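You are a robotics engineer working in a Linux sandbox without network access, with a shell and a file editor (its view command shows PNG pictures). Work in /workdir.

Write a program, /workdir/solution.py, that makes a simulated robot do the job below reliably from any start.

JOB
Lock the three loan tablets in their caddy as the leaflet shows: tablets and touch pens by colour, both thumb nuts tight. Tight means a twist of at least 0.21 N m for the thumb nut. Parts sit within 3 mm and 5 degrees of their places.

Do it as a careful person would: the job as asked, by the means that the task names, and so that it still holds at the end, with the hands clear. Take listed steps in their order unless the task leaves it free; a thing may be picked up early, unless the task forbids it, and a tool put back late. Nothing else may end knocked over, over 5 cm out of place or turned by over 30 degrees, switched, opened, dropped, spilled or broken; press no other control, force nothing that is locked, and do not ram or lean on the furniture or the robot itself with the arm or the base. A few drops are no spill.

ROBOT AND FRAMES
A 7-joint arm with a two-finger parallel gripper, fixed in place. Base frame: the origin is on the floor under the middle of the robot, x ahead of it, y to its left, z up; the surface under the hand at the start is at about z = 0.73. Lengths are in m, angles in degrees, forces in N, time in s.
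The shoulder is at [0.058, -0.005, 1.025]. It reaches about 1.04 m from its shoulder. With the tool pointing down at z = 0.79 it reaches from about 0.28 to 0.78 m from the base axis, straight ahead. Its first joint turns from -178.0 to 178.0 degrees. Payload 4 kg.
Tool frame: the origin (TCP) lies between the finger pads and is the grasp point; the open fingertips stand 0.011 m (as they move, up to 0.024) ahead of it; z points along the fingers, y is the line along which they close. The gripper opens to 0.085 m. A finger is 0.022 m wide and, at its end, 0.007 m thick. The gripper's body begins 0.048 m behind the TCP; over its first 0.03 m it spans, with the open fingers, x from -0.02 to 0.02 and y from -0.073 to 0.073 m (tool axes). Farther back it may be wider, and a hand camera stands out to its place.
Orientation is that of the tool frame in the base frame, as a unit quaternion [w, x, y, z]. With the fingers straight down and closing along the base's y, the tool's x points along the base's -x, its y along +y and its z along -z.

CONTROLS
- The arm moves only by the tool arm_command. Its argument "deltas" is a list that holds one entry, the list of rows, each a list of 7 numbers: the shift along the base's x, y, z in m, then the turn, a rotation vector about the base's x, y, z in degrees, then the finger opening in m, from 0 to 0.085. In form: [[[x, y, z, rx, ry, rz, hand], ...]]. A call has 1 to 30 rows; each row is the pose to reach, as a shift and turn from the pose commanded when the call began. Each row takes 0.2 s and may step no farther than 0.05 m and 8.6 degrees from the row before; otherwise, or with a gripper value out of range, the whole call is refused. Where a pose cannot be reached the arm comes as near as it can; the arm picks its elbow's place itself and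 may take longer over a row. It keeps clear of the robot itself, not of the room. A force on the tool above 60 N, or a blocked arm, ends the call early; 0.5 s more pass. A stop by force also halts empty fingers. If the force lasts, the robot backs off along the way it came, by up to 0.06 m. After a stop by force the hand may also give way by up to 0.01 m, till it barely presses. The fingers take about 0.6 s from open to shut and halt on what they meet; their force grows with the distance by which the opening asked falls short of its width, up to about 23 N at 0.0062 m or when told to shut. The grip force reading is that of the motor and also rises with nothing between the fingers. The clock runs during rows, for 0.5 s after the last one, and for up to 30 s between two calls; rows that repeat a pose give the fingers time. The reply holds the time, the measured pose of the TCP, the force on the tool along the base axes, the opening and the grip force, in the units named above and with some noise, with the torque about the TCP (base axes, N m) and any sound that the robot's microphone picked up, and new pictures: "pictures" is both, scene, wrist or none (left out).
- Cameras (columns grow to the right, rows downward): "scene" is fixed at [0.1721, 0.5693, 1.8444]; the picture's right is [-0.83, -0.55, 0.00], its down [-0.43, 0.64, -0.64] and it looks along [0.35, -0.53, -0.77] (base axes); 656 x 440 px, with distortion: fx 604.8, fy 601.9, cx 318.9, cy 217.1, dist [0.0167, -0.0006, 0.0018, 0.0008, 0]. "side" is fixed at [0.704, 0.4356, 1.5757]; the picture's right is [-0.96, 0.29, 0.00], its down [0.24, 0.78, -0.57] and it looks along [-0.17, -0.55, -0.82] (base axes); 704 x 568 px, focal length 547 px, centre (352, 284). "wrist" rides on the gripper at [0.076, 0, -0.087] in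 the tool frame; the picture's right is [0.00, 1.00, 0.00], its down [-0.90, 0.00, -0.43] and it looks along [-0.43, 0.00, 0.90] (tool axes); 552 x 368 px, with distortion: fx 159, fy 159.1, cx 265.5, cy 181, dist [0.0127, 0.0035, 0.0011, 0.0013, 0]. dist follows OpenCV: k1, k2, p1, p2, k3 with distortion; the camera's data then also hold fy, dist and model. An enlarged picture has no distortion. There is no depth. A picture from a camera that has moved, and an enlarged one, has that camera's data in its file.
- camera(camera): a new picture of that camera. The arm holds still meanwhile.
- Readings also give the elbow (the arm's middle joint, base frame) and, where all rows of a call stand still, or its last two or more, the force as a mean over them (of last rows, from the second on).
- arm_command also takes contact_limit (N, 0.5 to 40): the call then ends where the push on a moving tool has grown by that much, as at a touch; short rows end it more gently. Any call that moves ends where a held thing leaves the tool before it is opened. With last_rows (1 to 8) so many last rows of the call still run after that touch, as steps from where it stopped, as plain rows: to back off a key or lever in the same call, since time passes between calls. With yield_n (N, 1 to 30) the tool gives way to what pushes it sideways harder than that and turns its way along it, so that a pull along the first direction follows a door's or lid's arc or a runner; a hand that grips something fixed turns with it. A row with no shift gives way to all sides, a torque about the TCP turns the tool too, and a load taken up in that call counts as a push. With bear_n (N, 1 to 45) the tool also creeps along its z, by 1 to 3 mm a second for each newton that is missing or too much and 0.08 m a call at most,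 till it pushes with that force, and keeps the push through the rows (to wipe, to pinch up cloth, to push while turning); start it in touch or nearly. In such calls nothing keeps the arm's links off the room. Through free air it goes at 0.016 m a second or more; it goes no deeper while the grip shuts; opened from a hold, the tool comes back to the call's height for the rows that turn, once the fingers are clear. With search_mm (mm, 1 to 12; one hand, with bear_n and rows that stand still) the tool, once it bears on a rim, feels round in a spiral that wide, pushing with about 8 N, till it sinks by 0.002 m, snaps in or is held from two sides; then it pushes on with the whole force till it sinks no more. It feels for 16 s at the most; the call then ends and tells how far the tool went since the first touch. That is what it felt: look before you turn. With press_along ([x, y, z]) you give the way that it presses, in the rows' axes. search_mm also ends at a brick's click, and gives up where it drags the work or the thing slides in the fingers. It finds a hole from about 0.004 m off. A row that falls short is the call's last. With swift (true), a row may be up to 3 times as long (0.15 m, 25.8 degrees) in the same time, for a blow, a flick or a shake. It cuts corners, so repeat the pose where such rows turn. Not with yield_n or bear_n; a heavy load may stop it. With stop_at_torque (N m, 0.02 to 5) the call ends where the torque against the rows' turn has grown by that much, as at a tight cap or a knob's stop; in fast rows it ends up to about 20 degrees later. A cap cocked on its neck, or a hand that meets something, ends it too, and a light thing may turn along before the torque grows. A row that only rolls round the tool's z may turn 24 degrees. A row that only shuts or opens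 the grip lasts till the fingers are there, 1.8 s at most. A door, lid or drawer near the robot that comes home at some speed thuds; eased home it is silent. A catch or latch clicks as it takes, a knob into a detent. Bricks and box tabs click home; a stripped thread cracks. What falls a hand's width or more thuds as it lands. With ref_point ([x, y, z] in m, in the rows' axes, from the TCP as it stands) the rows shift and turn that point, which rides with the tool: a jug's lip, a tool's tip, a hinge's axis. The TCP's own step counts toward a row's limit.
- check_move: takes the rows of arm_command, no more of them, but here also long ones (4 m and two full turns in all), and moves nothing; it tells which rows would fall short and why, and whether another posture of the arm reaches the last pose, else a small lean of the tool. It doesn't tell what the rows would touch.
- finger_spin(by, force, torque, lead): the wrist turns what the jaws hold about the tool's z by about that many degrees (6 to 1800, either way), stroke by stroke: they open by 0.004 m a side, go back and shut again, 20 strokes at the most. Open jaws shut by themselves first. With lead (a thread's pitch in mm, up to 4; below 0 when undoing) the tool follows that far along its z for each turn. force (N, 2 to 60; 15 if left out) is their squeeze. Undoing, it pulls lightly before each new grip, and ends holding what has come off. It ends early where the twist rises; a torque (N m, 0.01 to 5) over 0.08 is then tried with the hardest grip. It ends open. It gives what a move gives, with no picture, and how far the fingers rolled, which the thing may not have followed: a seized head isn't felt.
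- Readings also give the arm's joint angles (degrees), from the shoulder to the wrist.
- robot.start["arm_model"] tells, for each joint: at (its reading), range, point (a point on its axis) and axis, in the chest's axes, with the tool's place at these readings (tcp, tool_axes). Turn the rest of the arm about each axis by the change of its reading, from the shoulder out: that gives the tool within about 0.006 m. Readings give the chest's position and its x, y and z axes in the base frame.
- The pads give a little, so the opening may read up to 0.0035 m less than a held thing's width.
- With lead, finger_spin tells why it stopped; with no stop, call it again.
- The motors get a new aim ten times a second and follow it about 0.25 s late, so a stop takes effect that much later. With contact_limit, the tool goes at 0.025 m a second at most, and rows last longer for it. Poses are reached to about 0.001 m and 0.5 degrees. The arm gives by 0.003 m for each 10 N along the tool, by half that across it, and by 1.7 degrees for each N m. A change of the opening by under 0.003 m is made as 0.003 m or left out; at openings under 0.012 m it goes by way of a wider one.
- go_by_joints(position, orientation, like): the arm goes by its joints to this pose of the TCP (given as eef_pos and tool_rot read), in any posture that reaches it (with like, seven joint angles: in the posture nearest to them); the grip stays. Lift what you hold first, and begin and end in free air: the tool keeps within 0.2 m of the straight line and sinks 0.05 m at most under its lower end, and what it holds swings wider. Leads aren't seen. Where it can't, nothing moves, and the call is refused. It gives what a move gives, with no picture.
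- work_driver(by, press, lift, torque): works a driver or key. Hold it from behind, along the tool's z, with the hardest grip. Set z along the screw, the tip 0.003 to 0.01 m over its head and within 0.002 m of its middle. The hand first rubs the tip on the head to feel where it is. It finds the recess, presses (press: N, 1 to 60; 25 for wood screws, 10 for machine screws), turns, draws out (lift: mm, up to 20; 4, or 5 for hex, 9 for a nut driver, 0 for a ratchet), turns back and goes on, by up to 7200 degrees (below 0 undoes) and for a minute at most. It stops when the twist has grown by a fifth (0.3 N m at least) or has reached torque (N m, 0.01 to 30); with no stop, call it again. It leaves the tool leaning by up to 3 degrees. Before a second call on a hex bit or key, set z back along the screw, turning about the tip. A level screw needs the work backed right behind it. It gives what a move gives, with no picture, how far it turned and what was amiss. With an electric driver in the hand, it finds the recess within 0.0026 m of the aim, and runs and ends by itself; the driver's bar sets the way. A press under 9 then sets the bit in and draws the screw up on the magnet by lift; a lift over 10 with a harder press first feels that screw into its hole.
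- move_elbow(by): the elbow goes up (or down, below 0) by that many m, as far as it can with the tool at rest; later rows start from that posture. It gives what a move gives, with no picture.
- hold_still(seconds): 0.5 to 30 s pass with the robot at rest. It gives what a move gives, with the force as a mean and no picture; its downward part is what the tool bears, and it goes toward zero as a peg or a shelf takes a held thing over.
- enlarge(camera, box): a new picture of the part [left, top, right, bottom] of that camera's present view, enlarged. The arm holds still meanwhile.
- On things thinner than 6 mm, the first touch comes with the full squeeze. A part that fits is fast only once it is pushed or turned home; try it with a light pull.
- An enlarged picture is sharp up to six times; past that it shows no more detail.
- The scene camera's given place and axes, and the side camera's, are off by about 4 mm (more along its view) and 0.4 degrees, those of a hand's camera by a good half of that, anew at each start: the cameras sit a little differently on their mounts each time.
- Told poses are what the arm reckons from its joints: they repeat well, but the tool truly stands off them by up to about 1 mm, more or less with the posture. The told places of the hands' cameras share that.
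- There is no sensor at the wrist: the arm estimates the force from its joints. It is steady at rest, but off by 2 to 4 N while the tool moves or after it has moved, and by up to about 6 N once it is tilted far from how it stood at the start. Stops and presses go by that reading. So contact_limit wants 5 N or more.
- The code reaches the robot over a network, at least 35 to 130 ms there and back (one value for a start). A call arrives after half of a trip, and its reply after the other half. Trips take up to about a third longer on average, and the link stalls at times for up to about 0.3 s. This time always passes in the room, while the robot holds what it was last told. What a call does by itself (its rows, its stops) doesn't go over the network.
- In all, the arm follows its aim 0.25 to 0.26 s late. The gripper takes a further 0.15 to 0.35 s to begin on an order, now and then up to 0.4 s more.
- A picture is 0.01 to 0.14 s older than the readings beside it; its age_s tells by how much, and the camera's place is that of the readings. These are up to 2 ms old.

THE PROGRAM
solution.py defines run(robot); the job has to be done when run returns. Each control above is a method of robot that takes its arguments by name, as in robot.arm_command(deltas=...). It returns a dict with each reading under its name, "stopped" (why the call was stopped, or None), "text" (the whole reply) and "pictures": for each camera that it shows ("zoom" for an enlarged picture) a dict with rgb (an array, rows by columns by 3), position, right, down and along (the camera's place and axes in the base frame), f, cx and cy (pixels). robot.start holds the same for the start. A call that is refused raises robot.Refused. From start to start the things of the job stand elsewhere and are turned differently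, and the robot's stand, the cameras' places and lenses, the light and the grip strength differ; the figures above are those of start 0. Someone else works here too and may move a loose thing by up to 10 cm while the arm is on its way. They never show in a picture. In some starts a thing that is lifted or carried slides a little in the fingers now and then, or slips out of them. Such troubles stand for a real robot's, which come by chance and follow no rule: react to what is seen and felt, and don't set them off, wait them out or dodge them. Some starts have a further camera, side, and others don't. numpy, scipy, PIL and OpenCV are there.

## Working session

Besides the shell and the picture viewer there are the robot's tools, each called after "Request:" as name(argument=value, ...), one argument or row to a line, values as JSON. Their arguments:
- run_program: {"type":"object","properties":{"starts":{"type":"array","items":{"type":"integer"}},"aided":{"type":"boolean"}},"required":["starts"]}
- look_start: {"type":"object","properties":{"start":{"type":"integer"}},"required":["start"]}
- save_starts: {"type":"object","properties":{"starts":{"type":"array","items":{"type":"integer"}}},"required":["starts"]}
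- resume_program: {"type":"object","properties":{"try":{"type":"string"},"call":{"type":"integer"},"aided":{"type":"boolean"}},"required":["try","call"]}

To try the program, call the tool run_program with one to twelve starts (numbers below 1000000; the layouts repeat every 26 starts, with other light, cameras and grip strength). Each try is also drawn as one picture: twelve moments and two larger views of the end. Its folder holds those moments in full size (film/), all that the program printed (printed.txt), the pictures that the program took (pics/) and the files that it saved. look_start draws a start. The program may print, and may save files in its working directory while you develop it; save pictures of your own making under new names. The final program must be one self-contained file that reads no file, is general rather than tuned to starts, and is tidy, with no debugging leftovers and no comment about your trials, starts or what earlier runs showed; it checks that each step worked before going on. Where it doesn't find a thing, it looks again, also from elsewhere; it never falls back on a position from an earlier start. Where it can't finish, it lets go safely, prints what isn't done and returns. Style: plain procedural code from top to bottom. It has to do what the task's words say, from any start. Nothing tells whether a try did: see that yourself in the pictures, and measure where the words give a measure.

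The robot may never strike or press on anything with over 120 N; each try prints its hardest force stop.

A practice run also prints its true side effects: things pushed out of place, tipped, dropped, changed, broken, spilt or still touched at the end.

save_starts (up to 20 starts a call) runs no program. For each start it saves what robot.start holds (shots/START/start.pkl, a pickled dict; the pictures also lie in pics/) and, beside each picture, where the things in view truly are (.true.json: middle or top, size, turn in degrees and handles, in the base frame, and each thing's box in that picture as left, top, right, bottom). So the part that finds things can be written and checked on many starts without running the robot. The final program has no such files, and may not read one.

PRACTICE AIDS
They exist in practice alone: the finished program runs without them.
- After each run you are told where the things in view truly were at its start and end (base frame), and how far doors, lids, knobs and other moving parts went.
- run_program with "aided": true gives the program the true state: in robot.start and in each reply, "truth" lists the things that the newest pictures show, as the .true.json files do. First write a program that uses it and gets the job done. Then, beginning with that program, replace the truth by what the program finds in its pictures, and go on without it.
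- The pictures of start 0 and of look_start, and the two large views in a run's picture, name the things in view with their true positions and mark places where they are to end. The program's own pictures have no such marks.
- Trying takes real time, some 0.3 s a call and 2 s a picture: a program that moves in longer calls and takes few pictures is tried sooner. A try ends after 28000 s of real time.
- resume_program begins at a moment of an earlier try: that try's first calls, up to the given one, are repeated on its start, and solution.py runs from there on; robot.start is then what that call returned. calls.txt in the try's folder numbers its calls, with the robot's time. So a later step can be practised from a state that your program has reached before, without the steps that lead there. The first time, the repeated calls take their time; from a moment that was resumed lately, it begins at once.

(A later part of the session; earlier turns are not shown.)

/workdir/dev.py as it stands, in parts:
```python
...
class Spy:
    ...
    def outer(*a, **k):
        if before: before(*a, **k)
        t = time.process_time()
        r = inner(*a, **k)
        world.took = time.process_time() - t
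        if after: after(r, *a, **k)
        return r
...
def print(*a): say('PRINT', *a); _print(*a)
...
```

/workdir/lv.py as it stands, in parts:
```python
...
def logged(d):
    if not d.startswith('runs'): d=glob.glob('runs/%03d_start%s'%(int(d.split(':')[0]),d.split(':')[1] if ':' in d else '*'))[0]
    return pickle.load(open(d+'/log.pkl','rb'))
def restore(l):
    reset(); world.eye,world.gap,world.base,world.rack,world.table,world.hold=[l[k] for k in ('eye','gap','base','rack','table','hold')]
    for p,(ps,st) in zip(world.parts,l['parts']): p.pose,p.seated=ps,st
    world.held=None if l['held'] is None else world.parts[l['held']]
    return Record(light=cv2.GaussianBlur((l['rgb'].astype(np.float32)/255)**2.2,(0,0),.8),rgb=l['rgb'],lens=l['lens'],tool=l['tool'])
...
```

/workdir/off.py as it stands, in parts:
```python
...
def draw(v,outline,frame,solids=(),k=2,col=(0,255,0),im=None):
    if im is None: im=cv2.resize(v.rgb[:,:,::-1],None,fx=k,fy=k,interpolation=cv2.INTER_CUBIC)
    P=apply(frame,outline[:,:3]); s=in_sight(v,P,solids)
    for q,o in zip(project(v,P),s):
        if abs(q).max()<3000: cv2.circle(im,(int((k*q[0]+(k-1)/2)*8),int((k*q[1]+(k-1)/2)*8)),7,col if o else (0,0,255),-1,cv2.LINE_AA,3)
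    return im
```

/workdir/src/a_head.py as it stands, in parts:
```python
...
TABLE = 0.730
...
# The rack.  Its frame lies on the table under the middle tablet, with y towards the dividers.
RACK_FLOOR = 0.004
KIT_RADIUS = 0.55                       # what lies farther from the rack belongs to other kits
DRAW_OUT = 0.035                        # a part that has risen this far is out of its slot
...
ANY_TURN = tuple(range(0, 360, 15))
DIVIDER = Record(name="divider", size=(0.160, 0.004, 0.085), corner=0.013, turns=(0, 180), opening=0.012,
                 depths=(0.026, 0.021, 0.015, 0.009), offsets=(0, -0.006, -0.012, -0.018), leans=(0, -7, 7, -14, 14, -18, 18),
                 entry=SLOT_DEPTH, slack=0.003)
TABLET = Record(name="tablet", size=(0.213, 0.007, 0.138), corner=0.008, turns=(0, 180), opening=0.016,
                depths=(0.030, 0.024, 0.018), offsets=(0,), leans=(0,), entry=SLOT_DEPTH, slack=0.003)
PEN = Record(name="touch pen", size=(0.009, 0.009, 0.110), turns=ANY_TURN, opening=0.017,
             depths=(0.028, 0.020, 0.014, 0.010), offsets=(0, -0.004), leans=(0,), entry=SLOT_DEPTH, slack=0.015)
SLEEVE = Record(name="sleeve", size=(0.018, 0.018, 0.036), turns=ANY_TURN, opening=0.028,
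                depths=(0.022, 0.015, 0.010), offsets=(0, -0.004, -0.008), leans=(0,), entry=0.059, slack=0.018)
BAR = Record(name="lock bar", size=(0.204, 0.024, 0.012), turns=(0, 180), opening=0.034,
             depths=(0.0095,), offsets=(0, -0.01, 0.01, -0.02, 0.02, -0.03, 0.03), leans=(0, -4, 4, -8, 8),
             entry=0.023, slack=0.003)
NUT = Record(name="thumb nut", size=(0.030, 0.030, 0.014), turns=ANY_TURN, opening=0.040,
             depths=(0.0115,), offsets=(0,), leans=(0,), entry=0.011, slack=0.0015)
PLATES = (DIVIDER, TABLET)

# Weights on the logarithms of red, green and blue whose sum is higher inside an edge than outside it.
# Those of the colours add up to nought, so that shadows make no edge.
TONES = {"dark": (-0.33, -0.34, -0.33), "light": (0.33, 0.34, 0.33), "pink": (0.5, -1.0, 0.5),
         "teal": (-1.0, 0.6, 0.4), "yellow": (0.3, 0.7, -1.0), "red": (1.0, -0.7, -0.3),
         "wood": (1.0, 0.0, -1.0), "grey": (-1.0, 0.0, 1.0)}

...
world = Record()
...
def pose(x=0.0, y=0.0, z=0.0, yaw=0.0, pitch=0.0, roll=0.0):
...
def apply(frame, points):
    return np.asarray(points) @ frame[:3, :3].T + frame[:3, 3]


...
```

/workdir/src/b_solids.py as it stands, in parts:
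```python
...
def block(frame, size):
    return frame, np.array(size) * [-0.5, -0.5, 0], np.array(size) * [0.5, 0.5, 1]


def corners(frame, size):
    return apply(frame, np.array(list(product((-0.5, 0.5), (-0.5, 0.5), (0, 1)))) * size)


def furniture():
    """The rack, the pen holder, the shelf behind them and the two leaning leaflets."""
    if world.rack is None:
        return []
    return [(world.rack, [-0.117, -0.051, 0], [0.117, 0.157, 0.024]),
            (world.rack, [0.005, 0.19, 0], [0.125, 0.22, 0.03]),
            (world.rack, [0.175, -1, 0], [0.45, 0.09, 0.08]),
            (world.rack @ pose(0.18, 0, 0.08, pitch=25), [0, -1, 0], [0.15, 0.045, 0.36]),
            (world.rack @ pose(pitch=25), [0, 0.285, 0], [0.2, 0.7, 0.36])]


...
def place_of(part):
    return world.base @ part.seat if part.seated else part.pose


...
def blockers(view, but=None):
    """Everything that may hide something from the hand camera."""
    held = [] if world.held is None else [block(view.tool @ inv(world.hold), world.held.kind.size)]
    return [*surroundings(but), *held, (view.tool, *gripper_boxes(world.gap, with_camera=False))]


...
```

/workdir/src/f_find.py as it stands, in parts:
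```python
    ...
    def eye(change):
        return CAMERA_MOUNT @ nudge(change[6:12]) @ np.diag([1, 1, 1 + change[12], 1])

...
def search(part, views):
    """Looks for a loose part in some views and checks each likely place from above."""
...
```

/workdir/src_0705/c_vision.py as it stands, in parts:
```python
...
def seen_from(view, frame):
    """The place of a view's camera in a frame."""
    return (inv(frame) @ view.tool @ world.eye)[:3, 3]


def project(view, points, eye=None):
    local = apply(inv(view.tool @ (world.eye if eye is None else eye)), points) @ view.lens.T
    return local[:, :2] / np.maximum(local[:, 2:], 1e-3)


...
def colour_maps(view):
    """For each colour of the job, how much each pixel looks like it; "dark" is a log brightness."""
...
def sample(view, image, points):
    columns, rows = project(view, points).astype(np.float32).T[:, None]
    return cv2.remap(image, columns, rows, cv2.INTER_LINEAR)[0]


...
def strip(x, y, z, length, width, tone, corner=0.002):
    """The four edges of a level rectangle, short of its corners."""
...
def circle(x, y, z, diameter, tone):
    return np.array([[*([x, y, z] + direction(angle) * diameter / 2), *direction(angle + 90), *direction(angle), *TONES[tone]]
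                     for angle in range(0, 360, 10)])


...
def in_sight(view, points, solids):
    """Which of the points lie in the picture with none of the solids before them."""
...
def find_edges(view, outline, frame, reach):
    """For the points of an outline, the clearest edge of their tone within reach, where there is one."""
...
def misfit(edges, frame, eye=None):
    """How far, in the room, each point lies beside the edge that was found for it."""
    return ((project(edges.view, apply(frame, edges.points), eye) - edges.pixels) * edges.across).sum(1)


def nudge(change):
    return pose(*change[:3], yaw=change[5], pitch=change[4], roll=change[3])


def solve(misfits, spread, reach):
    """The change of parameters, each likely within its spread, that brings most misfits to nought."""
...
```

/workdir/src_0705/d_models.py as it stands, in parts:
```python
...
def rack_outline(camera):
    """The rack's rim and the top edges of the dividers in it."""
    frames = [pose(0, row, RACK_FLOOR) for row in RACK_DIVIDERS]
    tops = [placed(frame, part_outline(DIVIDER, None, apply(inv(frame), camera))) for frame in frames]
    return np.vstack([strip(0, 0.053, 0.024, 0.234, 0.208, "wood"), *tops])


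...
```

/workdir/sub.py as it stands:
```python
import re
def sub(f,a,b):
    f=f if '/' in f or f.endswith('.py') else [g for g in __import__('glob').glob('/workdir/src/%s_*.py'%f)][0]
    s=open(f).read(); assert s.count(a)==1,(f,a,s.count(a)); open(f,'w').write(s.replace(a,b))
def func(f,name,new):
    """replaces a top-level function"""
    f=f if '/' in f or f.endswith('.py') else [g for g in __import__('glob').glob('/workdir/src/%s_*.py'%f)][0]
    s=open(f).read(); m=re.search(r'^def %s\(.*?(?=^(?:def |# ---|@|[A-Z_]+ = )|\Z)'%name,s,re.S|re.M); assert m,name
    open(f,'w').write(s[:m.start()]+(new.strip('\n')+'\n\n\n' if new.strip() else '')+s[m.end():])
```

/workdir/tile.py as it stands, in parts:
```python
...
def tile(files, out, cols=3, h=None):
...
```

View /workdir/pics/t.png

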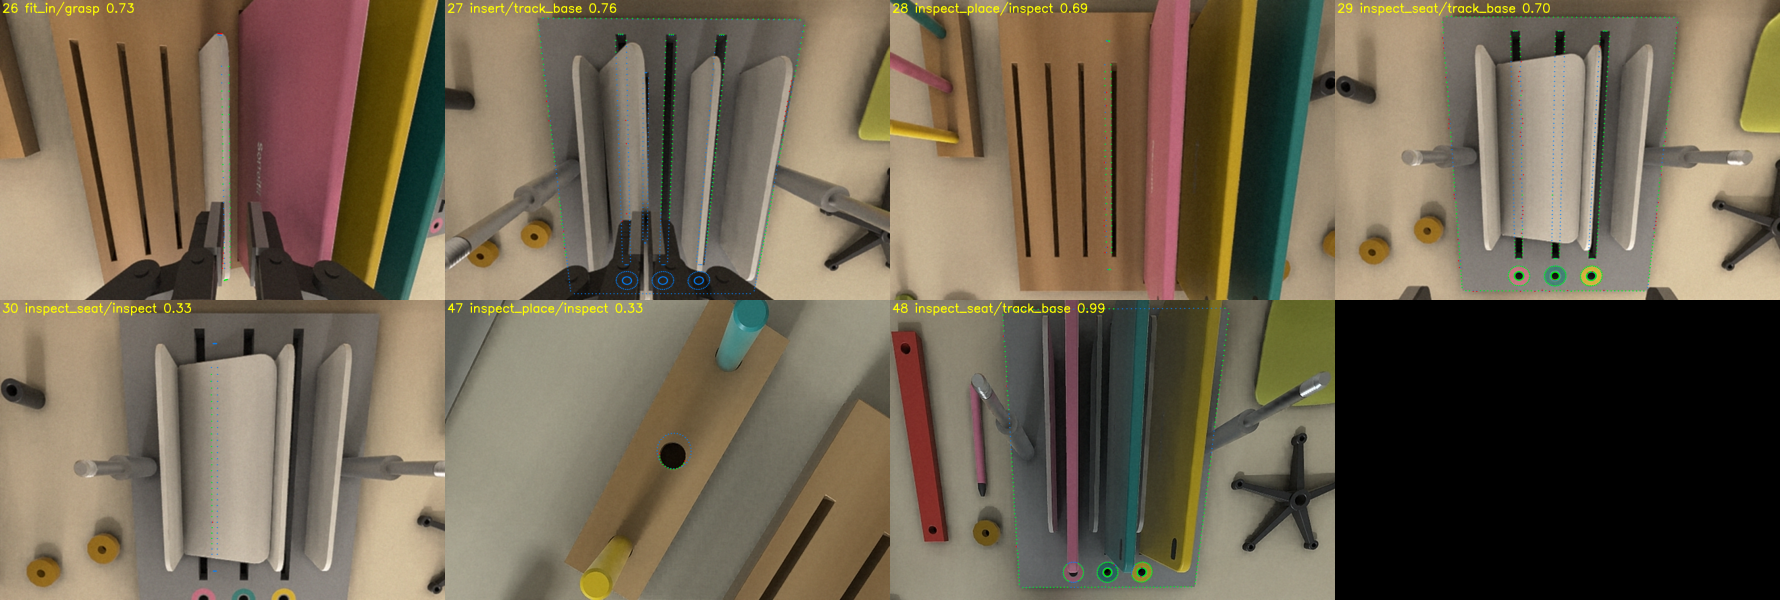

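```bash
cd /workdir
grep -h "DROP " runs/038_start*/printed.txt /dev/null >/dev/null; for d in runs/038_start*; do echo "== ${d##*start} calls: $(grep DROPPED $d/dev.txt | sed 's/.*call //' | tr '\n' ' ') $(grep -m1 ' rack ' $d/dev.txt | grep -v spot | cut -c8-60)"; grep "DROP " $d/printed.txt | cut -c6-; done; cat x.py | head -40
```

```text
== 0 calls:  
== 1 calls: 60 81 121 140  
divider 1 h 186 views 16 home [  0. 118.] at [-11.9 136.1  29.8] yaw 140 tilt 90
teal touch pen 8 h 37 views 22 home [104.8 204. ] at [105.9 207.4  58.8] yaw 11 tilt 6
sleeve 10 h 34 views 38 home [-208.5  114.6] at [-208.9  113.7   17.8] yaw -120 tilt 0
thumb nut 13 h 34 views 44 home [-265.9 -205. ] at [-290.2 -172.5    6.8] yaw -76 tilt 180
== 11 calls: 106 127 168 196  
divider 3 h 35 views 25 home [ 0.3 64.8] at [-0.7 89.  29.2] yaw -180 tilt 90
yellow touch pen 9 h 186 views 31 home [ 24.6 204.1] at [ 25.1 202.1  58.2] yaw -34 tilt 3
thumb nut 13 h 52 views 51 home [  68.4 -157.3] at [  77.8 -119.8    6.2] yaw 48 tilt 180
== 12 calls: 152 173 217  
teal tablet 5 h 35 views 35 home [ -0.  -32.6] at [  1.6 -32.6  72.4] yaw 0 tilt 0
pink touch pen 7 h 94 views 41 home [ 64.8 204.1] at [ 57.5 197.4  62.4] yaw -11 tilt 13
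sleeve 10 h 188 views 57 home [ 118.8 -154.5] at [ 116.6 -155.6   17.4] yaw -38 tilt 0
== 13 calls: 58 79 110 131  
divider 1 h 187 views 15 home [  0.1 118.2] at [  2.7 139.4  29.8] yaw -177 tilt 90
yellow touch pen 9 h 37 views 21 home [ 24.5 204. ] at [ 22.6 205.4  58.8] yaw -13 tilt 3
sleeve 10 h 37 views 32 home [-50.3 200.3] at [-47.4 199.3  17.8] yaw 139 tilt 0
thumb nut 13 h 80 views 38 home [-125.6  -90.4] at [ 155.  -115.4   14.8] yaw 88 tilt 90
== 2 calls: 130 151 192 213  
pink tablet 4 h 37 views 30 home [ 0.  32.4] at [-3.1 32.3 72.5] yaw -0 tilt 0
teal touch pen 8 h 127 views 36 home [104.6 203.8] at [ 99.3 199.   60.5] yaw -4 tilt 9
sleeve 10 h 190 views 51 home [-40.7 197.7] at [-18.7 190.4   7.5] yaw -26 tilt 90
thumb nut 13 h 42 views 57 home [-172.7 -162.9] at [-174.7 -163.2    6.5] yaw -65 tilt 0
== 4 calls: 82 103 132 151  
divider 2 h 51 views 20 home [-0.1 91.6] at [  3.9 114.2  29.9] yaw 57 tilt 90
pink touch pen 7 h 36 views 26 home [ 63.7 205. ] at [ 59.3 202.6  58.9] yaw -11 tilt 7
sleeve 10 h 191 views 36 home [ -54.4 -129.4] at [ -54.6 -128.1   17.9] yaw 131 tilt 0
thumb nut 13 h 35 views 42 home [-154.4 -137.9] at [-169.7 -105.9    6.9] yaw -7 tilt 0
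== 5 calls: 222 243 274  
yellow tablet 6 h 35 views 52 home [-0.  -0.3] at [ 0.  -1.4 73.3] yaw -0 tilt 0
yellow touch pen 9 h 38 views 58 home [ 25.4 203.7] at [ 27.3 205.6  59.3] yaw -11 tilt 3
sleeve 10 h 113 views 69 home [-236.6    9.8] at [-235.9    8.9   18.3] yaw -143 tilt 0
== 6 calls: 71 92 153  
divider 1 h 186 views 17 home [ -0.3 118.9] at [-24.3 143.5  29.8] yaw -169 tilt 90
pink touch pen 7 h 42 views 23 home [ 64.7 204.1] at [ 64.8 203.4  58.8] yaw -11 tilt 0
thumb nut 13 h 64 views 44 home [-188.   -60.9] at [-187.7  -61.2    6.8] yaw 86 tilt 0
== 7 calls: 146 167 194 215  
pink tablet 4 h 35 views 34 home [ 0.  32.5] at [-1.4 31.2 73. ] yaw -0 tilt 0
yellow touch pen 9 h 179 views 40 home [ 24.9 204.1] at [ 25.6 199.5  59. ] yaw 79 tilt 6
sleeve 10 h 34 views 50 home [-138.8  -33. ] at [-137.9  -33.    18. ] yaw 78 tilt 0
thumb nut 13 h 36 views 56 home [-154.3 -115.7] at [-153.5 -115.1    7. ] yaw -120 tilt 0
== 8 calls: 30 51 80  
divider 0 h 35 views 10 home [  0.3 145.8] at [ -0.3 161.1  38.7] yaw -0 tilt 76
pink touch pen 7 h 127 views 16 home [ 64.7 215.8] at [ 60.7 288.1   6.7] yaw -92 tilt 90
sleeve 10 h 182 views 26 home [-105.9  195.2] at [-107.3  194.2   17.7] yaw -112 tilt 0
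== 9 calls: 81 100 131 152  
divider 2 h 187 views 20 home [-0.2 92.3] at [-43.4 113.   30.1] yaw -88 tilt 90
teal touch pen 8 h 35 views 26 home [104.5 204.6] at [105.6 208.9  59.1] yaw -7 tilt 5
sleeve 10 h 34 views 38 home [-46.3 173.1] at [-46.4 173.   18.1] yaw -127 tilt 0
thumb nut 13 h 37 views 44 home [-191.4 -177.9] at [-189.7 -129.9    7.1] yaw 72 tilt 180
def _run(robot):
    import sys
    y = robot.start['eef_pos'][1]; folder, call = ('035_start10', 123) if y > 0.1 else ('035_start22', 123) if y < -0.3 else ('035_start39', 120)
    resume_state(robot, folder, call)
    world.opening = 0.085; set_fingers(WIDE)
    part = parts_of(DIVIDER)[3]; home = part.pose
    inner = send
    def send2(poses, **o):
        if world.held is not None and world.tool[2, 3] < 0.83 and len(poses) > 8 and poses[-1][2, 3] > world.tool[2, 3] + 0.02:
            for k in range(0, len(poses), 2):
                s = inner(poses[k:k + 2], **o); say('  LIFT z %.0f' % (1000 * world.tool[2, 3]), np.array(world.reply['ft_force']) @ home[:3, :3], world.gap, true_off(DIVIDER, world.tool @ inv(world.hold)))
                if s: return s
            return None
        return inner(poses, **o)
    for k in range(3):
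        globals()['send'] = send2 if k == 0 else inner
        locate(part); grasp(part); lift(part)
        print('lifted', true_off(DIVIDER, world.tool @ inv(world.hold)))
        globals()['send'] = inner
        if k < 2:
            part.pose = world.rack @ pose(0, RACK_DIVIDERS[0], RACK_FLOOR); put_back(part)
            print('put back', true_off(DIVIDER, part.pose))
            break
    install(part)
```

```bash
cd /workdir; python3 lv.py 38:9/20-23+38:13/15+38:4/20+38:1/16+38:6/17+38:11/25+38:8/10,16+38:2/51 4 300 nofit
```

```text
(no output)
```

View /workdir/pics/t.png

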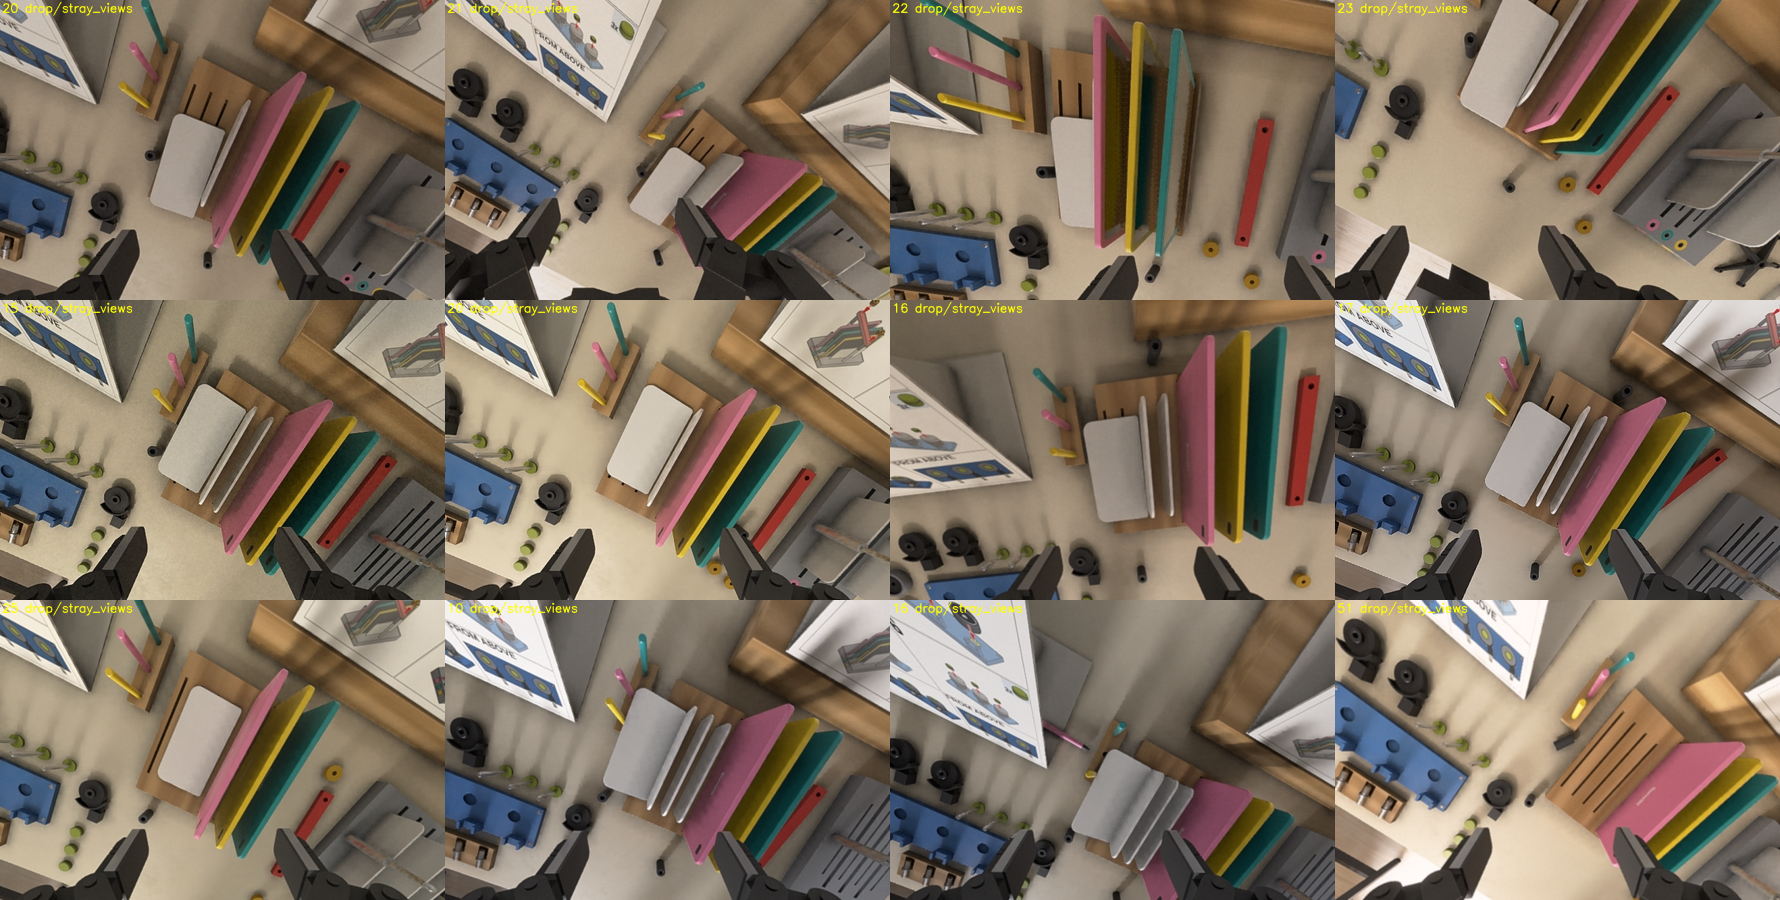

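```bash
cd /workdir; python3 - <<'E'
from lv import *
ims=[]
for r,n,box in (('38:11',25,(170,80,350,260)),('38:9',20,(160,120,340,300)),('38:1',16,(200,120,380,300)),('38:13',15,(170,80,350,260))):
    l=logged(r)[n]; im=l['rgb'][box[1]:box[3],box[0]:box[2],::-1]; ims.append(cv2.resize(im,None,fx=3,fy=3,interpolation=cv2.INTER_CUBIC))
tile(ims,'pics/t.png',4,450)
E
```

```text
(no output)
```

View /workdir/pics/t.png

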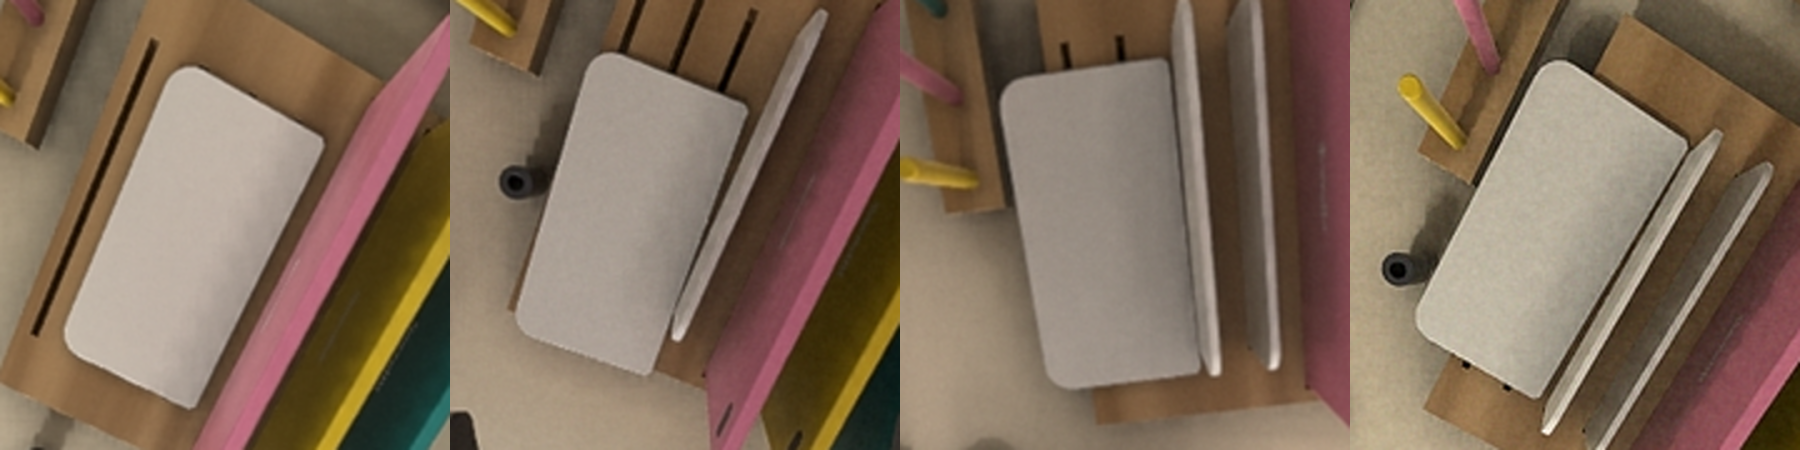

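```bash
cd /workdir; export OMP_NUM_THREADS=1 OPENBLAS_NUM_THREADS=1; cat > track.py <<'E'
from lv import *
import re
# rack dimensions from the stray views
def outline(p):
    x0,x1,y0,y1,z=p
    return strip((x0+x1)/2,(y0+y1)/2,z,x1-x0,y1-y0,'wood')
for d in sorted(glob.glob('runs/038_start*')):
    m=re.findall(r'views (\d+)',open(d+'/printed.txt').read())
    if not m: continue
    L=logged(d); V=[]
    for n in m[:2]:
        for k in range(int(n),int(n)+4): v=restore(L[k]); v.solids=blockers(v)[1:]; V.append(v)
    p=np.array([-.117,.117,-.051,.157,.027])
    for reach in (.004,.002,.001):
        E=[]
        o=outline(p)
        for v in V:
            cam=seen_from(v,world.rack); far=((cam-o[:,:3])*o[:,6:9]).sum(1)<-0.005
            ok=far&in_sight(v,apply(world.rack,o[:,:3]),v.solids)
            if ok.sum()>3: E.append(find_edges(v,o[ok],world.rack,reach))
        def res(c):
            out=[]
            for e in E:
                P=e.points.copy()
                for i,(ax) in enumerate((0,0,1,1)): P[abs(e.points[:,ax]-p[i])<1e-6,ax]+=c[i]
                P[:,2]+=c[4]
                out.append(((project(e.view,apply(world.rack,P))-e.pixels)*e.across).sum(1))
            return np.concatenate(out)
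        p=p+solve(res,[.005]*5,reach)
    # colours
    v=V[0]; t=re.search(r'DROP divider.*at \[([^\]]*)\]',open(d+'/printed.txt').read())
    s=''
    if t:
        c=apply(world.rack,np.array([float(x) for x in t.group(1).split()])/1000)
        for name,P in (('div',c+np.random.uniform(-.03,.03,(50,3))*[1,1,0]),('table',apply(world.rack,np.random.uniform(-.03,.03,(50,3))*[1,1,0]+[-.17,.12,0]))):
            r,g,b=np.log(sample(v,v.light,P)+.002).T
            s+=' %s g %.2f warm %.2f cool %.2f'%(name,np.median(g),np.median(r-g),np.median(b-g))
    print(d[9:],p*1000,s)
E
python3 track.py
```

```text
start1 [-116.96  116.41  -49.66  156.42   27.01]  div g -1.34 warm 0.16 cool -0.17 table g -1.69 warm 0.29 cool -0.38
start11 [-116.81  116.56  -51.    156.79   27.48]  div g -0.79 warm 0.16 cool -0.15 table g -1.19 warm 0.20 cool -0.36
start12 [-117.    116.61  -53.46  156.75   26.9 ] 
start13 [-116.87  116.62  -51.    156.56   27.15]  div g -0.83 warm 0.11 cool -0.24 table g -0.81 warm 0.20 cool -0.43
start2 [-117.05  116.52  -51.    156.43   26.96] 
start4 [-117.78  115.77  -51.    156.87   27.03]  div g -0.52 warm 0.10 cool -0.18 table g -0.54 warm 0.18 cool -0.38
start5 [-116.    117.15  -43.65  156.31   27.29] 
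start6 [-116.34  116.36  -51.    156.29   27.77]  div g -0.90 warm 0.09 cool -0.06 table g -1.07 warm 0.23 cool -0.27
start7 [-117.38  116.74  -51.    156.88   26.73] 
start8 [-116.07  116.95  -50.15  156.6    27.58]  div g -1.16 warm 0.05 cool -0.01 table g -1.01 warm 0.18 cool -0.22
start9 [-116.45  116.55  -54.25  156.78   28.  ]  div g -1.10 warm 0.16 cool -0.16 table g -1.21 warm 0.27 cool -0.36
```

```bash
cd /workdir; export OMP_NUM_THREADS=1 OPENBLAS_NUM_THREADS=1; python3 - <<'E'
from sub import *
sub('a','RACK_FLOOR = 0.004\n','RACK_FLOOR, RACK_TOP = 0.004, 0.0273\nRACK_NEAR, RACK_LEFT = -0.1165, 0.1565    # its end towards the robot and its side towards the pens\n')
sub('b','(world.rack, [-0.117, -0.051, 0], [0.117, 0.157, 0.024])','(world.rack, [RACK_NEAR, -0.05, 0], [-RACK_NEAR, RACK_LEFT, RACK_TOP])')
sub('d','strip(0, 0.053, 0.024, 0.234, 0.208, "wood")','strip(0, (RACK_LEFT - 0.05) / 2, RACK_TOP, -2 * RACK_NEAR, RACK_LEFT + 0.05, "wood")')
E
python3 - <<'E'
from lv import *
ims=[]
for r,n,box in (('39:73',48,(70,90,190,290)),('38:8',16,(150,130,290,250)),('38:2',51,(180,110,300,230)),('38:13',38,(200,60,400,260))):
    l=logged(r)[n]; im=l['rgb'][box[1]:box[3],box[0]:box[2],::-1]; ims.append(cv2.resize(im,None,fx=3,fy=3,interpolation=cv2.INTER_CUBIC))
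tile(ims,'pics/t.png',4,450)
E
```

```text
(no output)
```

View /workdir/pics/t.png

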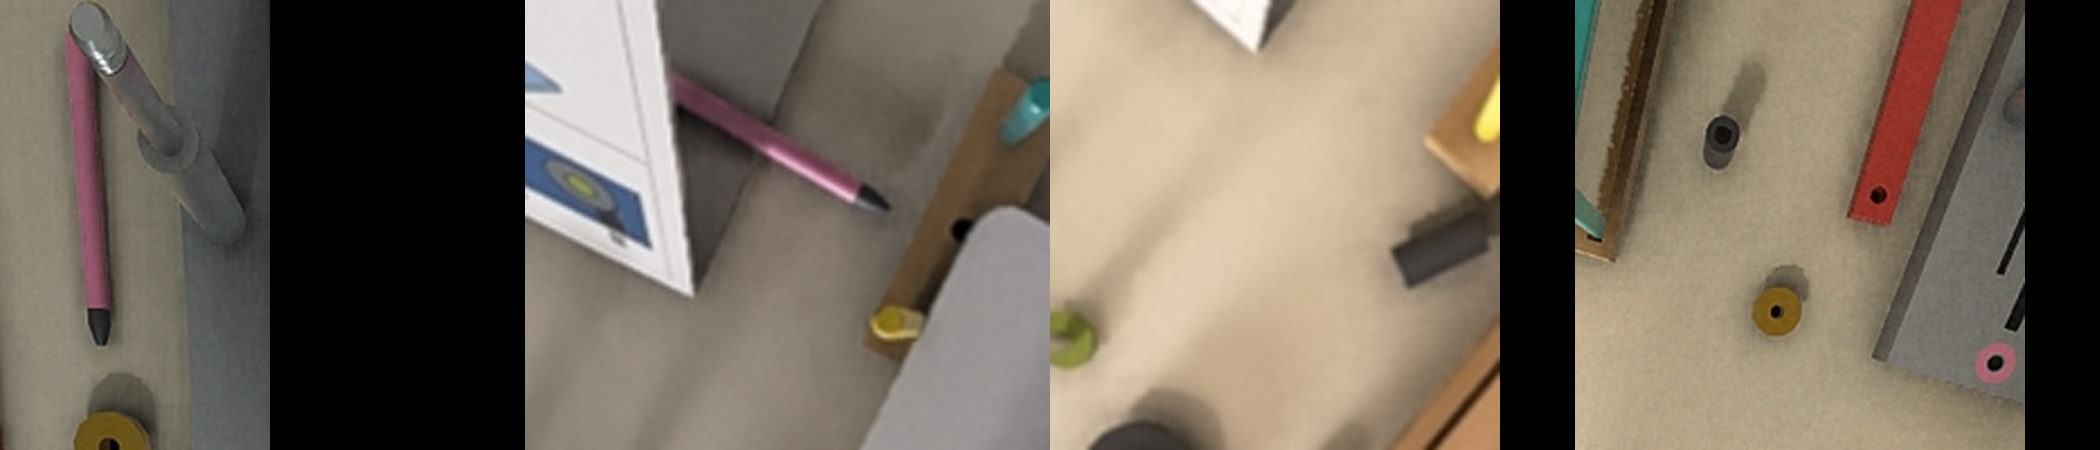

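```bash
cd /workdir; export OMP_NUM_THREADS=1 OPENBLAS_NUM_THREADS=1; sed -i "s/\[g for g in __import__('glob').glob('\/workdir\/src\/%s_\*.py'%f)\]\[0\]/sorted(__import__('glob').glob('\/workdir\/src\/%s*.py'%(f if len(f)>1 else f+'_')))[0]/" sub.py; cat sub.py | head -4
python3 - <<'E'
from sub import *
func('c','in_sight','''
def first_hit(view, points, solids):
    """For the ray from the camera to each point, the share of the way at which it meets the first solid."""
    least = np.full(len(points), np.inf)
    for frame, low, high in solids:
        origin = seen_from(view, frame)
        rays = (apply(inv(frame), points) - origin + 1e-9)[:, None]
        first, second = (np.atleast_2d(low) - origin) / rays, (np.atleast_2d(high) - origin) / rays
        enter, leave = np.minimum(first, second).max(2), np.maximum(first, second).min(2)
        least = np.minimum(least, np.where((enter < leave) & (enter > 0), enter, np.inf).min(1))
    return least


def in_sight(view, points, solids):
    """Which of the points lie in the picture with none of the solids before them."""
    pixels = project(view, points)
    inside = ((pixels > 4) & (pixels < np.array(view.light.shape[1::-1]) - 5)).all(1)
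    return inside & (first_hit(view, points, solids) > 0.985)
''')
sub('a','''"wood": (1.0, 0.0, -1.0), "grey": (-1.0, 0.0, 1.0)}''','''"wood": (1.0, 0.0, -1.0), "grey": (-1.0, 0.0, 1.0),
         "pale": (-0.8, 0.2, 1.2)}''')
sub('a','PLATES = (DIVIDER, TABLET)\n','PLATES = (DIVIDER, TABLET)\nPEN_TIP = 0.0135                        # the length of a pen\'s dark cone\n')
E
cat > src/f_stray.py <<'E'
# ------------------------------------------------------------------------ finding a part that fell

def tone_of(part):
    return part.colour or {DIVIDER.name: "pale", SLEEVE.name: "dark", BAR.name: "red", NUT.name: "yellow"}[part.kind.name]


def hull_points(kind):
    """The corners of the convex body of a part, as far as it has the part's colour."""
    length, width, height = kind.size
    if kind.turns is ANY_TURN:
        return np.vstack([circle(0, 0, z, width, "dark")[:, :3] for z in (PEN_TIP * (kind is PEN), height)])
    if kind is BAR:
        return corners(np.eye(4), kind.size)
    foot = kind.corner if kind is TABLET else 0.003
    return np.array([(end * (length / 2 - bend + bend * np.cos(angle)), y, z + up * bend * (np.sin(angle) - 1))
                     for end, y, angle in product((-1, 1), (-width / 2, width / 2), np.linspace(0, np.pi / 2, 7))
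                     for z, up, bend in ((height, 1, kind.corner), (0, -1, foot))])


def silhouette(part, camera):
    """The outline of a part in any pose, for a camera at this place in the part's frame."""
    points = hull_points(part.kind)
    rays = (points - camera) / norm(points - camera, axis=1)[:, None]
    flat = rays @ np.linalg.svd(rays.mean(0)[None])[2][1:].T
    ring = np.append(*(lambda order: (order, order[0]))(cv2.convexHull(flat.astype(np.float32), returnPoints=False).ravel()))
    way = np.append(0, np.cumsum(norm(np.diff(flat[ring], axis=0), axis=1)))
    stations = np.linspace(0, way[-1], 160, endpoint=False)
    places = np.array([np.interp(stations, way, column) for column in points[ring].T]).T
    along = np.diff(points[ring], axis=0)[np.searchsorted(way, stations, "right") - 1]
    out = np.cross(along, places - camera)
    out *= np.sign(((places - points.mean(0)) * out).sum(1))[:, None]
    return np.hstack([places, along / norm(along, axis=1)[:, None], out / norm(out, axis=1)[:, None], np.tile(TONES[tone_of(part)], (160, 1))])


def evidence(view, part):
    """How much each pixel speaks for the part (up to 0.5) or against it, given what else is known to show there."""
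    red, green, blue = np.log(view.light + 0.002).transpose(2, 0, 1)
    if part.kind is DIVIDER:
        table = green > np.median(green)
        cool = cv2.GaussianBlur(blue - red, (0, 0), 1.5)
        likeness = np.minimum.reduce([(cool - np.median(cool[table]) - 0.14) / 0.2, (green - np.median(green[table]) + 0.9) / 0.4,
                                      (0.35 - abs(red - green - 0.1)) / 0.2])
    elif part.kind is SLEEVE:
        likeness = (np.median(green) - np.maximum(red, blue) - 1.2) / 0.6
    else:
        likeness = colour_maps(view)[tone_of(part)] - 0.5
    height, width = green.shape
    pixels = np.array([(column, row, 1) for row in np.arange(1.5, height, 4) for column in np.arange(1.5, width, 4)])
    points = apply(view.tool @ world.eye, pixels @ inv(view.lens).T)
    alike = [block(place_of(other), other.kind.size) for other in world.parts
             if other is not part and place_of(other) is not None and tone_of(other) == tone_of(part)]

    def shown(solids):
        mask = np.isfinite(first_hit(view, points, solids)).reshape(len(range(2, height + 1, 4)), -1).astype(np.uint8)
        return cv2.resize(cv2.dilate(mask, np.ones((2, 2))), (width, height), interpolation=cv2.INTER_LINEAR) > 0

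    hiding = [solid for solid in blockers(view, part) if np.max(apply(solid[0], np.atleast_2d(solid[2]))[:, 2]) > TABLE + 0.04]
    gain = np.clip(likeness, -0.5, 0.5)
    gain[shown(hiding) & (gain < 0)] = 0
    gain[shown([*alike, *furniture()[3:], hiding[-1]])] = 0
    return gain.astype(np.float32)


def cover(part, views, gains, centres, turns):
    """For many poses of a part's middle at once: how much evidence its body covers in the views."""
    length, width, height = part.kind.size
    size = np.array([length, width, height - PEN_TIP * (part.kind is PEN)])
    counts = np.maximum(1, np.round(size / np.prod(size) ** (1 / 3) * 3.6)).astype(int)
    inside = np.array(list(product(*[(np.arange(count) + 0.5) / count - 0.5 for count in counts]))) * size
    points = (centres[:, None] + inside @ turns.transpose(0, 2, 1)).reshape(-1, 3)
    total = 0
    for view, gain in zip(views, gains):
        columns, rows = project(view, points).astype(np.float32).T.reshape(2, len(centres), -1)
        rays = centres - seen_from(view, np.eye(4))
        area = abs(np.einsum("ni,nij->nj", rays / norm(rays, axis=1)[:, None], turns)) @ (1 / size) * size.min()
        total = total + area * cv2.remap(gain, columns, rows, cv2.INTER_LINEAR).mean(1)
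    return total / len(views)


def guess_pose(part, views, gains, pixel):
    """The pose that best explains a patch of colour round a pixel of the first view, found by random search."""
    random, count = np.random.default_rng(0), 600
    length, width, height = part.kind.size
    camera = views[0].tool @ world.eye
    ray = camera[:3, :3] @ inv(views[0].lens) @ [*pixel, 1]
    centres = camera[:3, 3] + np.outer((world.table + random.uniform(0, 0.09, count) - camera[2, 3]) / ray[2], ray)
    turns = Rotation.random(count, random).as_matrix()
    for scatter in np.geomspace(1, 0.04, 24):
        best = np.argsort(-cover(part, views, gains, centres, turns))[:count // 10]
        centres, turns = np.repeat(centres[best], 10, 0), np.repeat(turns[best], 10, 0)
        steps = scatter * random.normal(size=(count, 6)) * (np.arange(count) % 10 > 0)[:, None]
        centres = centres + steps[:, :3] * 0.08 * max(part.kind.size)
        turns = Rotation.from_rotvec(steps[:, 3:] * 0.3).as_matrix() @ turns
        centres[:, 2] = np.maximum(centres[:, 2], world.table + abs(turns[:, 2]) @ part.kind.size / 2 - 0.006)
    frame = pose(*centres[0])
    frame[:3, :3] = turns[0]
    return frame


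def fit_stray(part, views, frame, reach=0.006):
    """Moves a pose until the part's silhouette lies on the edges of all the views."""
    middle = pose(z=part.kind.size[2] / 2)
    spread = (0.005, 0.005, 0.005, 5, 5, 0 if part.kind.turns is ANY_TURN else 5)

    def moved(change):
        return frame @ middle @ nudge(change) @ inv(middle)

    for scope in np.minimum(reach, (reach, 0.004, 0.002, 0.001)):
        outlines = [silhouette(part, seen_from(view, frame)) for view in views]
        visible = [outline[in_sight(view, apply(frame, outline[:, :3]), blockers(view, part))] for view, outline in zip(views, outlines)]
        edges = [find_edges(view, outline, frame, scope) for view, outline in zip(views, visible) if len(outline)]
        if not edges:
            return Record(pose=frame, share=0.0, support=0.0)
        frame = moved(solve(lambda change: np.concatenate([misfit(found, moved(change)) for found in edges]), spread, scope))
    count = sum((abs(misfit(found, frame)) < np.maximum(0.0005, 0.7 * norm(found.across, axis=1))).sum() for found in edges)
    return Record(pose=frame, share=count / sum(map(len, visible)), support=count / sum(map(len, outlines)))


def tip_darkness(views, frame):
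    """How dark the place is at which a pen in this pose has its tip."""
    return np.mean([sample(view, colour_maps(view)["dark"], apply(frame, [(0, 0, 0.006), (0, 0, 0.009)])) for view in views])


def spot_stray(part, views):
    """Fits of a part in any pose to the largest patches of its colour that are not accounted for, best first."""
    gains = [evidence(view, part) for view in views]
    fits = []
    for first in range(len(views)):
        order = np.roll(np.arange(len(views)), -first)
        _, _, stats, middles = cv2.connectedComponentsWithStats(cv2.morphologyEx((gains[first] > 0.1).astype(np.uint8), cv2.MORPH_OPEN, np.ones((3, 3))))
        sides = np.sort(part.kind.size)[1:] * views[first].lens[0, 0] / 0.32
        for index in np.argsort(abs(np.log(stats[1:, 4] / np.prod(sides))))[:3] + 1:
            middle = guess_pose(part, [views[k] for k in order], [gains[k] for k in order], middles[index])
            ends = [middle @ pose(roll=roll) @ pose(z=-(part.kind.size[2] + PEN_TIP * (part.kind is PEN)) / 2) for roll in (0, 180)]
            both = [fit_stray(part, views, frame) for frame in ends]
            fits.append(max(both, key=lambda found: tip_darkness(views, found.pose) if part.kind is PEN else found.support))
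    return sorted(fits, key=lambda found: -found.support)


E
cat > tstray.py <<'E'
from lv import *
import re
from multiprocessing import Pool
def cases(pattern):
    for d in sorted(glob.glob(pattern)):
        for l in open(d+'/printed.txt'):
            m=re.match(r'DROP .* (\d+) h .* views (\d+) .* at \[([^\]]*)\] yaw \S+ tilt (\d+)',l)
            if m: yield d,int(m.group(1)),int(m.group(2)),np.array([float(x) for x in m.group(3).split()])/1000,int(m.group(4))
def one(c):
    d,idx,n,at,tilt=c; L=logged(d); V=[restore(L[k]) for k in range(n,n+4)]; part=world.parts[idx]; t=time.time()
    F=spot_stray(part,V); at=apply(world.rack,at); at[2]+=0
    out='%s %s tilt %d:'%(d[5:],part.kind.name,tilt)
    for f in F[:1]+[f for f in F if norm(f.pose[:3,3]-F[0].pose[:3,3])>.12][:1]:
        out+=' | %s tilt %.0f sh %.2f su %.2f'%(np.round((apply(f.pose,(0,0,part.kind.size[2]/2))-at)*1000,1),np.degrees(np.arccos(f.pose[2,2])),f.share,f.support)
    if len(sys.argv)>2:
        ims=[]
        for v in V:
            g=evidence(v,part); im=cv2.resize((v.rgb[:,:,::-1]*(0.5+g[:,:,None]*.9)).astype(np.uint8),None,fx=2,fy=2)
            if F: draw(v,silhouette(part,seen_from(v,F[0].pose)),F[0].pose,blockers(v,part),im=im)
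            ims.append(im)
        return out,ims
    return out+' %.0fs'%(time.time()-t),[]
if __name__=='__main__':
    C=list(cases('runs/%s*'%sys.argv[1]))
    if len(sys.argv)>2: C=[c for c in C if '%s:%d'%(c[0].split('start')[1],c[1]) in sys.argv[2].split(',')]
    ims=[]
    with Pool(2) as P:
        for o,i in P.imap(one,C): print(o,flush=True); ims+=i
    if ims: tile(ims,'pics/t.png',4,300)
E
timeout 570 python3 tstray.py 038
```

```text
import re
def sub(f,a,b):
    f=f if '/' in f or f.endswith('.py') else sorted(__import__('glob').glob('/workdir/src/%s*.py'%(f if len(f)>1 else f+'_')))[0]
    s=open(f).read(); assert s.count(a)==1,(f,a,s.count(a)); open(f,'w').write(s.replace(a,b))
038_start1 divider tilt 90: | [ 0.   1.2 -0.8] tilt 88 sh 0.84 su 0.66 | [ -15.7 -389.2    6.3] tilt 77 sh 0.66 su 0.25 8s
038_start1 touch pen tilt 6: | [ 0.6  1.1 -1.1] tilt 6 sh 0.83 su 0.40 | [-377.   243.3  -47.3] tilt 69 sh 0.40 su 0.11 5s
038_start1 sleeve tilt 0: | [-0.1  0.6 -0.5] tilt 179 sh 0.97 su 0.97 | [-96.1 323.2 -12.4] tilt 139 sh 0.41 su 0.31 9s
038_start1 thumb nut tilt 180: | [ 1.1  0.3 -3.6] tilt 54 sh 0.62 su 0.62 | [ 179.7 -172.    16.5] tilt 93 sh 0.48 su 0.13 5s
038_start11 divider tilt 90: | [0.  0.6 0.1] tilt 90 sh 0.94 su 0.73 | [ 32.1 275.   32.7] tilt 62 sh 0.58 su 0.17 8s
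038_start11 touch pen tilt 3: | [ 0.9 -0.1 13.5] tilt 178 sh 0.69 su 0.42 | [  38.7 -328.5  -15.9] tilt 30 sh 0.30 su 0.05 4s
038_start11 thumb nut tilt 180: | [ 1.   0.9 -4. ] tilt 177 sh 0.72 su 0.72 | [-240.  -236.4   15.6] tilt 93 sh 0.59 su 0.15 6s
038_start12 tablet tilt 0: | [ 0.6  0.5 20.4] tilt 180 sh 0.69 su 0.49 | [ 0.6  0.5 20.4] tilt 0 sh 0.69 su 0.49 8s
038_start12 touch pen tilt 13: | [ 0.2  1.1 -1.8] tilt 13 sh 0.80 su 0.46 3s
038_start12 sleeve tilt 0: | [ 0.2 -0.1 -0.5] tilt 0 sh 1.00 su 1.00 | [-66.3 120.3  14.5] tilt 90 sh 0.35 su 0.35 6s
038_start13 divider tilt 90: | [ 0.   0.7 -1.2] tilt 89 sh 0.97 su 0.78 | [-453.8   43.4  -29.7] tilt 92 sh 0.76 su 0.15 8s
038_start13 touch pen tilt 3: | [ 0.6  1.2 -1.2] tilt 3 sh 0.56 su 0.38 | [-138.5 -321.9  -44.3] tilt 82 sh 0.27 su 0.12 5s
038_start13 sleeve tilt 0: | [ 0.2  0.7 -1.2] tilt 1 sh 0.80 su 0.72 | [-248.   229.9   -4.5] tilt 107 sh 0.60 su 0.40 8s
038_start13 thumb nut tilt 90: | [-268.5 -244.9    2.1] tilt 122 sh 0.66 su 0.22 | [-188.   194.5   83.7] tilt 107 sh 0.34 su 0.17 6s
038_start2 tablet tilt 0: | [ 0.7 -0.8 -0.2] tilt 179 sh 0.87 su 0.49 | [   8.1 -354.    59.8] tilt 74 sh 0.03 su 0.00 7s
038_start2 touch pen tilt 9: | [ 0.9  1.1 -0.3] tilt 9 sh 0.77 su 0.61 | [-325.3  302.2  -57.4] tilt 81 sh 0.12 su 0.08 9s
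038_start2 sleeve tilt 90: | [0.6 0.8 0.2] tilt 89 sh 0.76 su 0.76 | [-106.4  250.8    2.6] tilt 96 sh 0.36 su 0.27 10s
038_start2 thumb nut tilt 0: | [1.9 0.3 1.2] tilt 148 sh 0.67 su 0.67 | [  66.4 -208.3   16.1] tilt 123 sh 0.33 su 0.20 9s
038_start4 divider tilt 90: | [-0.  -1.2 -1.1] tilt 88 sh 0.92 su 0.75 | [-228.   238.5   47.6] tilt 52 sh 0.37 su 0.16 11s
038_start4 touch pen tilt 7: | [0.6 0.2 6.4] tilt 6 sh 0.51 su 0.30 | [ -10.7 -169.2  -15.9] tilt 88 sh 0.73 su 0.27 4s
038_start4 sleeve tilt 0: | [  75.3 -250.6    9.7] tilt 88 sh 0.52 su 0.40 | [ 84.9 310.3  -3.3] tilt 91 sh 0.59 su 0.23 5s
038_start4 thumb nut tilt 0: | [ 0.2 -0.3 -1.2] tilt 174 sh 0.64 su 0.64 | [  68.3 -268.5    9.6] tilt 109 sh 0.43 su 0.21 8s
038_start5 tablet tilt 0: | [-0.1  2.1 25.9] tilt 0 sh 0.48 su 0.40 | [-0.1  2.2 25.9] tilt 180 sh 0.48 su 0.40 8s
038_start5 touch pen tilt 3: | [-0.6  1.1 -1.3] tilt 3 sh 0.72 su 0.43 | [  13.7 -220.5    5.5] tilt 107 sh 0.26 su 0.19 8s
038_start5 sleeve tilt 0: | [ 0.   1.1 -1.2] tilt 180 sh 0.99 su 0.99 | [ 162.  -323.6   19.4] tilt 78 sh 0.48 su 0.28 6s
038_start6 divider tilt 90: | [-0.2  1.6 -0.9] tilt 90 sh 0.96 su 0.83 | [ 58.9 223.7  -5.3] tilt 91 sh 0.83 su 0.25 7s
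038_start6 touch pen tilt 0: | [ 0.3  1.1 13.1] tilt 180 sh 0.89 su 0.55 | [ -12.1 -171.   -11.8] tilt 112 sh 0.58 su 0.16 5s
038_start6 thumb nut tilt 0: | [0.6 1.6 0.9] tilt 128 sh 0.64 su 0.64 | [  28.1 -322.2    5. ] tilt 118 sh 0.55 su 0.21 7s
038_start7 tablet tilt 0: | [ 65.  -13.7 -26.4] tilt 4 sh 0.33 su 0.11 | [ 67.2 -13.9 -26.9] tilt 177 sh 0.19 su 0.06 7s
038_start7 touch pen tilt 6: | [-1.6 -0.  -5.3] tilt 6 sh 0.66 su 0.39 | [  79.5 -323.4  -19.7] tilt 51 sh 0.32 su 0.15 6s
038_start7 sleeve tilt 0: | [-0.3  0.8 -1.1] tilt 180 sh 0.87 su 0.87 | [-409.7  180.9   -9.7] tilt 85 sh 0.73 su 0.57 9s
038_start7 thumb nut tilt 0: | [-0.3  0.5 -1.2] tilt 0 sh 0.68 su 0.68 | [-35.2 122.1  27. ] tilt 74 sh 0.48 su 0.16 6s
038_start8 divider tilt 76: | [0.3 1.1 0. ] tilt 76 sh 0.72 su 0.54 | [-445.6   27.9  -20.3] tilt 67 sh 0.63 su 0.15 11s
038_start8 touch pen tilt 90: | [-0.1  1.2 -3.8] tilt 88 sh 0.64 su 0.20 2s
038_start8 sleeve tilt 0: | [ 0.7  0.9 -0.6] tilt 0 sh 0.90 su 0.90 | [-176.6  202.8   16.9] tilt 100 sh 0.39 su 0.39 6s
038_start9 divider tilt 90: | [-0.4  0.1 -1.3] tilt 90 sh 0.97 su 0.81 | [-403.7   25.2  -12.8] tilt 67 sh 0.61 su 0.15 13s
038_start9 touch pen tilt 5: | [-0.1 -0.3 -1.2] tilt 5 sh 0.89 su 0.66 | [-321.7  300.9  -47.7] tilt 101 sh 0.16 su 0.11 5s
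038_start9 sleeve tilt 0: | [-0.   0.  -0.9] tilt 179 sh 0.81 su 0.76 | [-254.3  244.4  -10.8] tilt 108 sh 0.46 su 0.34 9s
038_start9 thumb nut tilt 180: | [ 0.4  0.2 -4.2] tilt 170 sh 0.69 su 0.69 | [  72.1 -226.8   13. ] tilt 123 sh 0.43 su 0.15 9s
```

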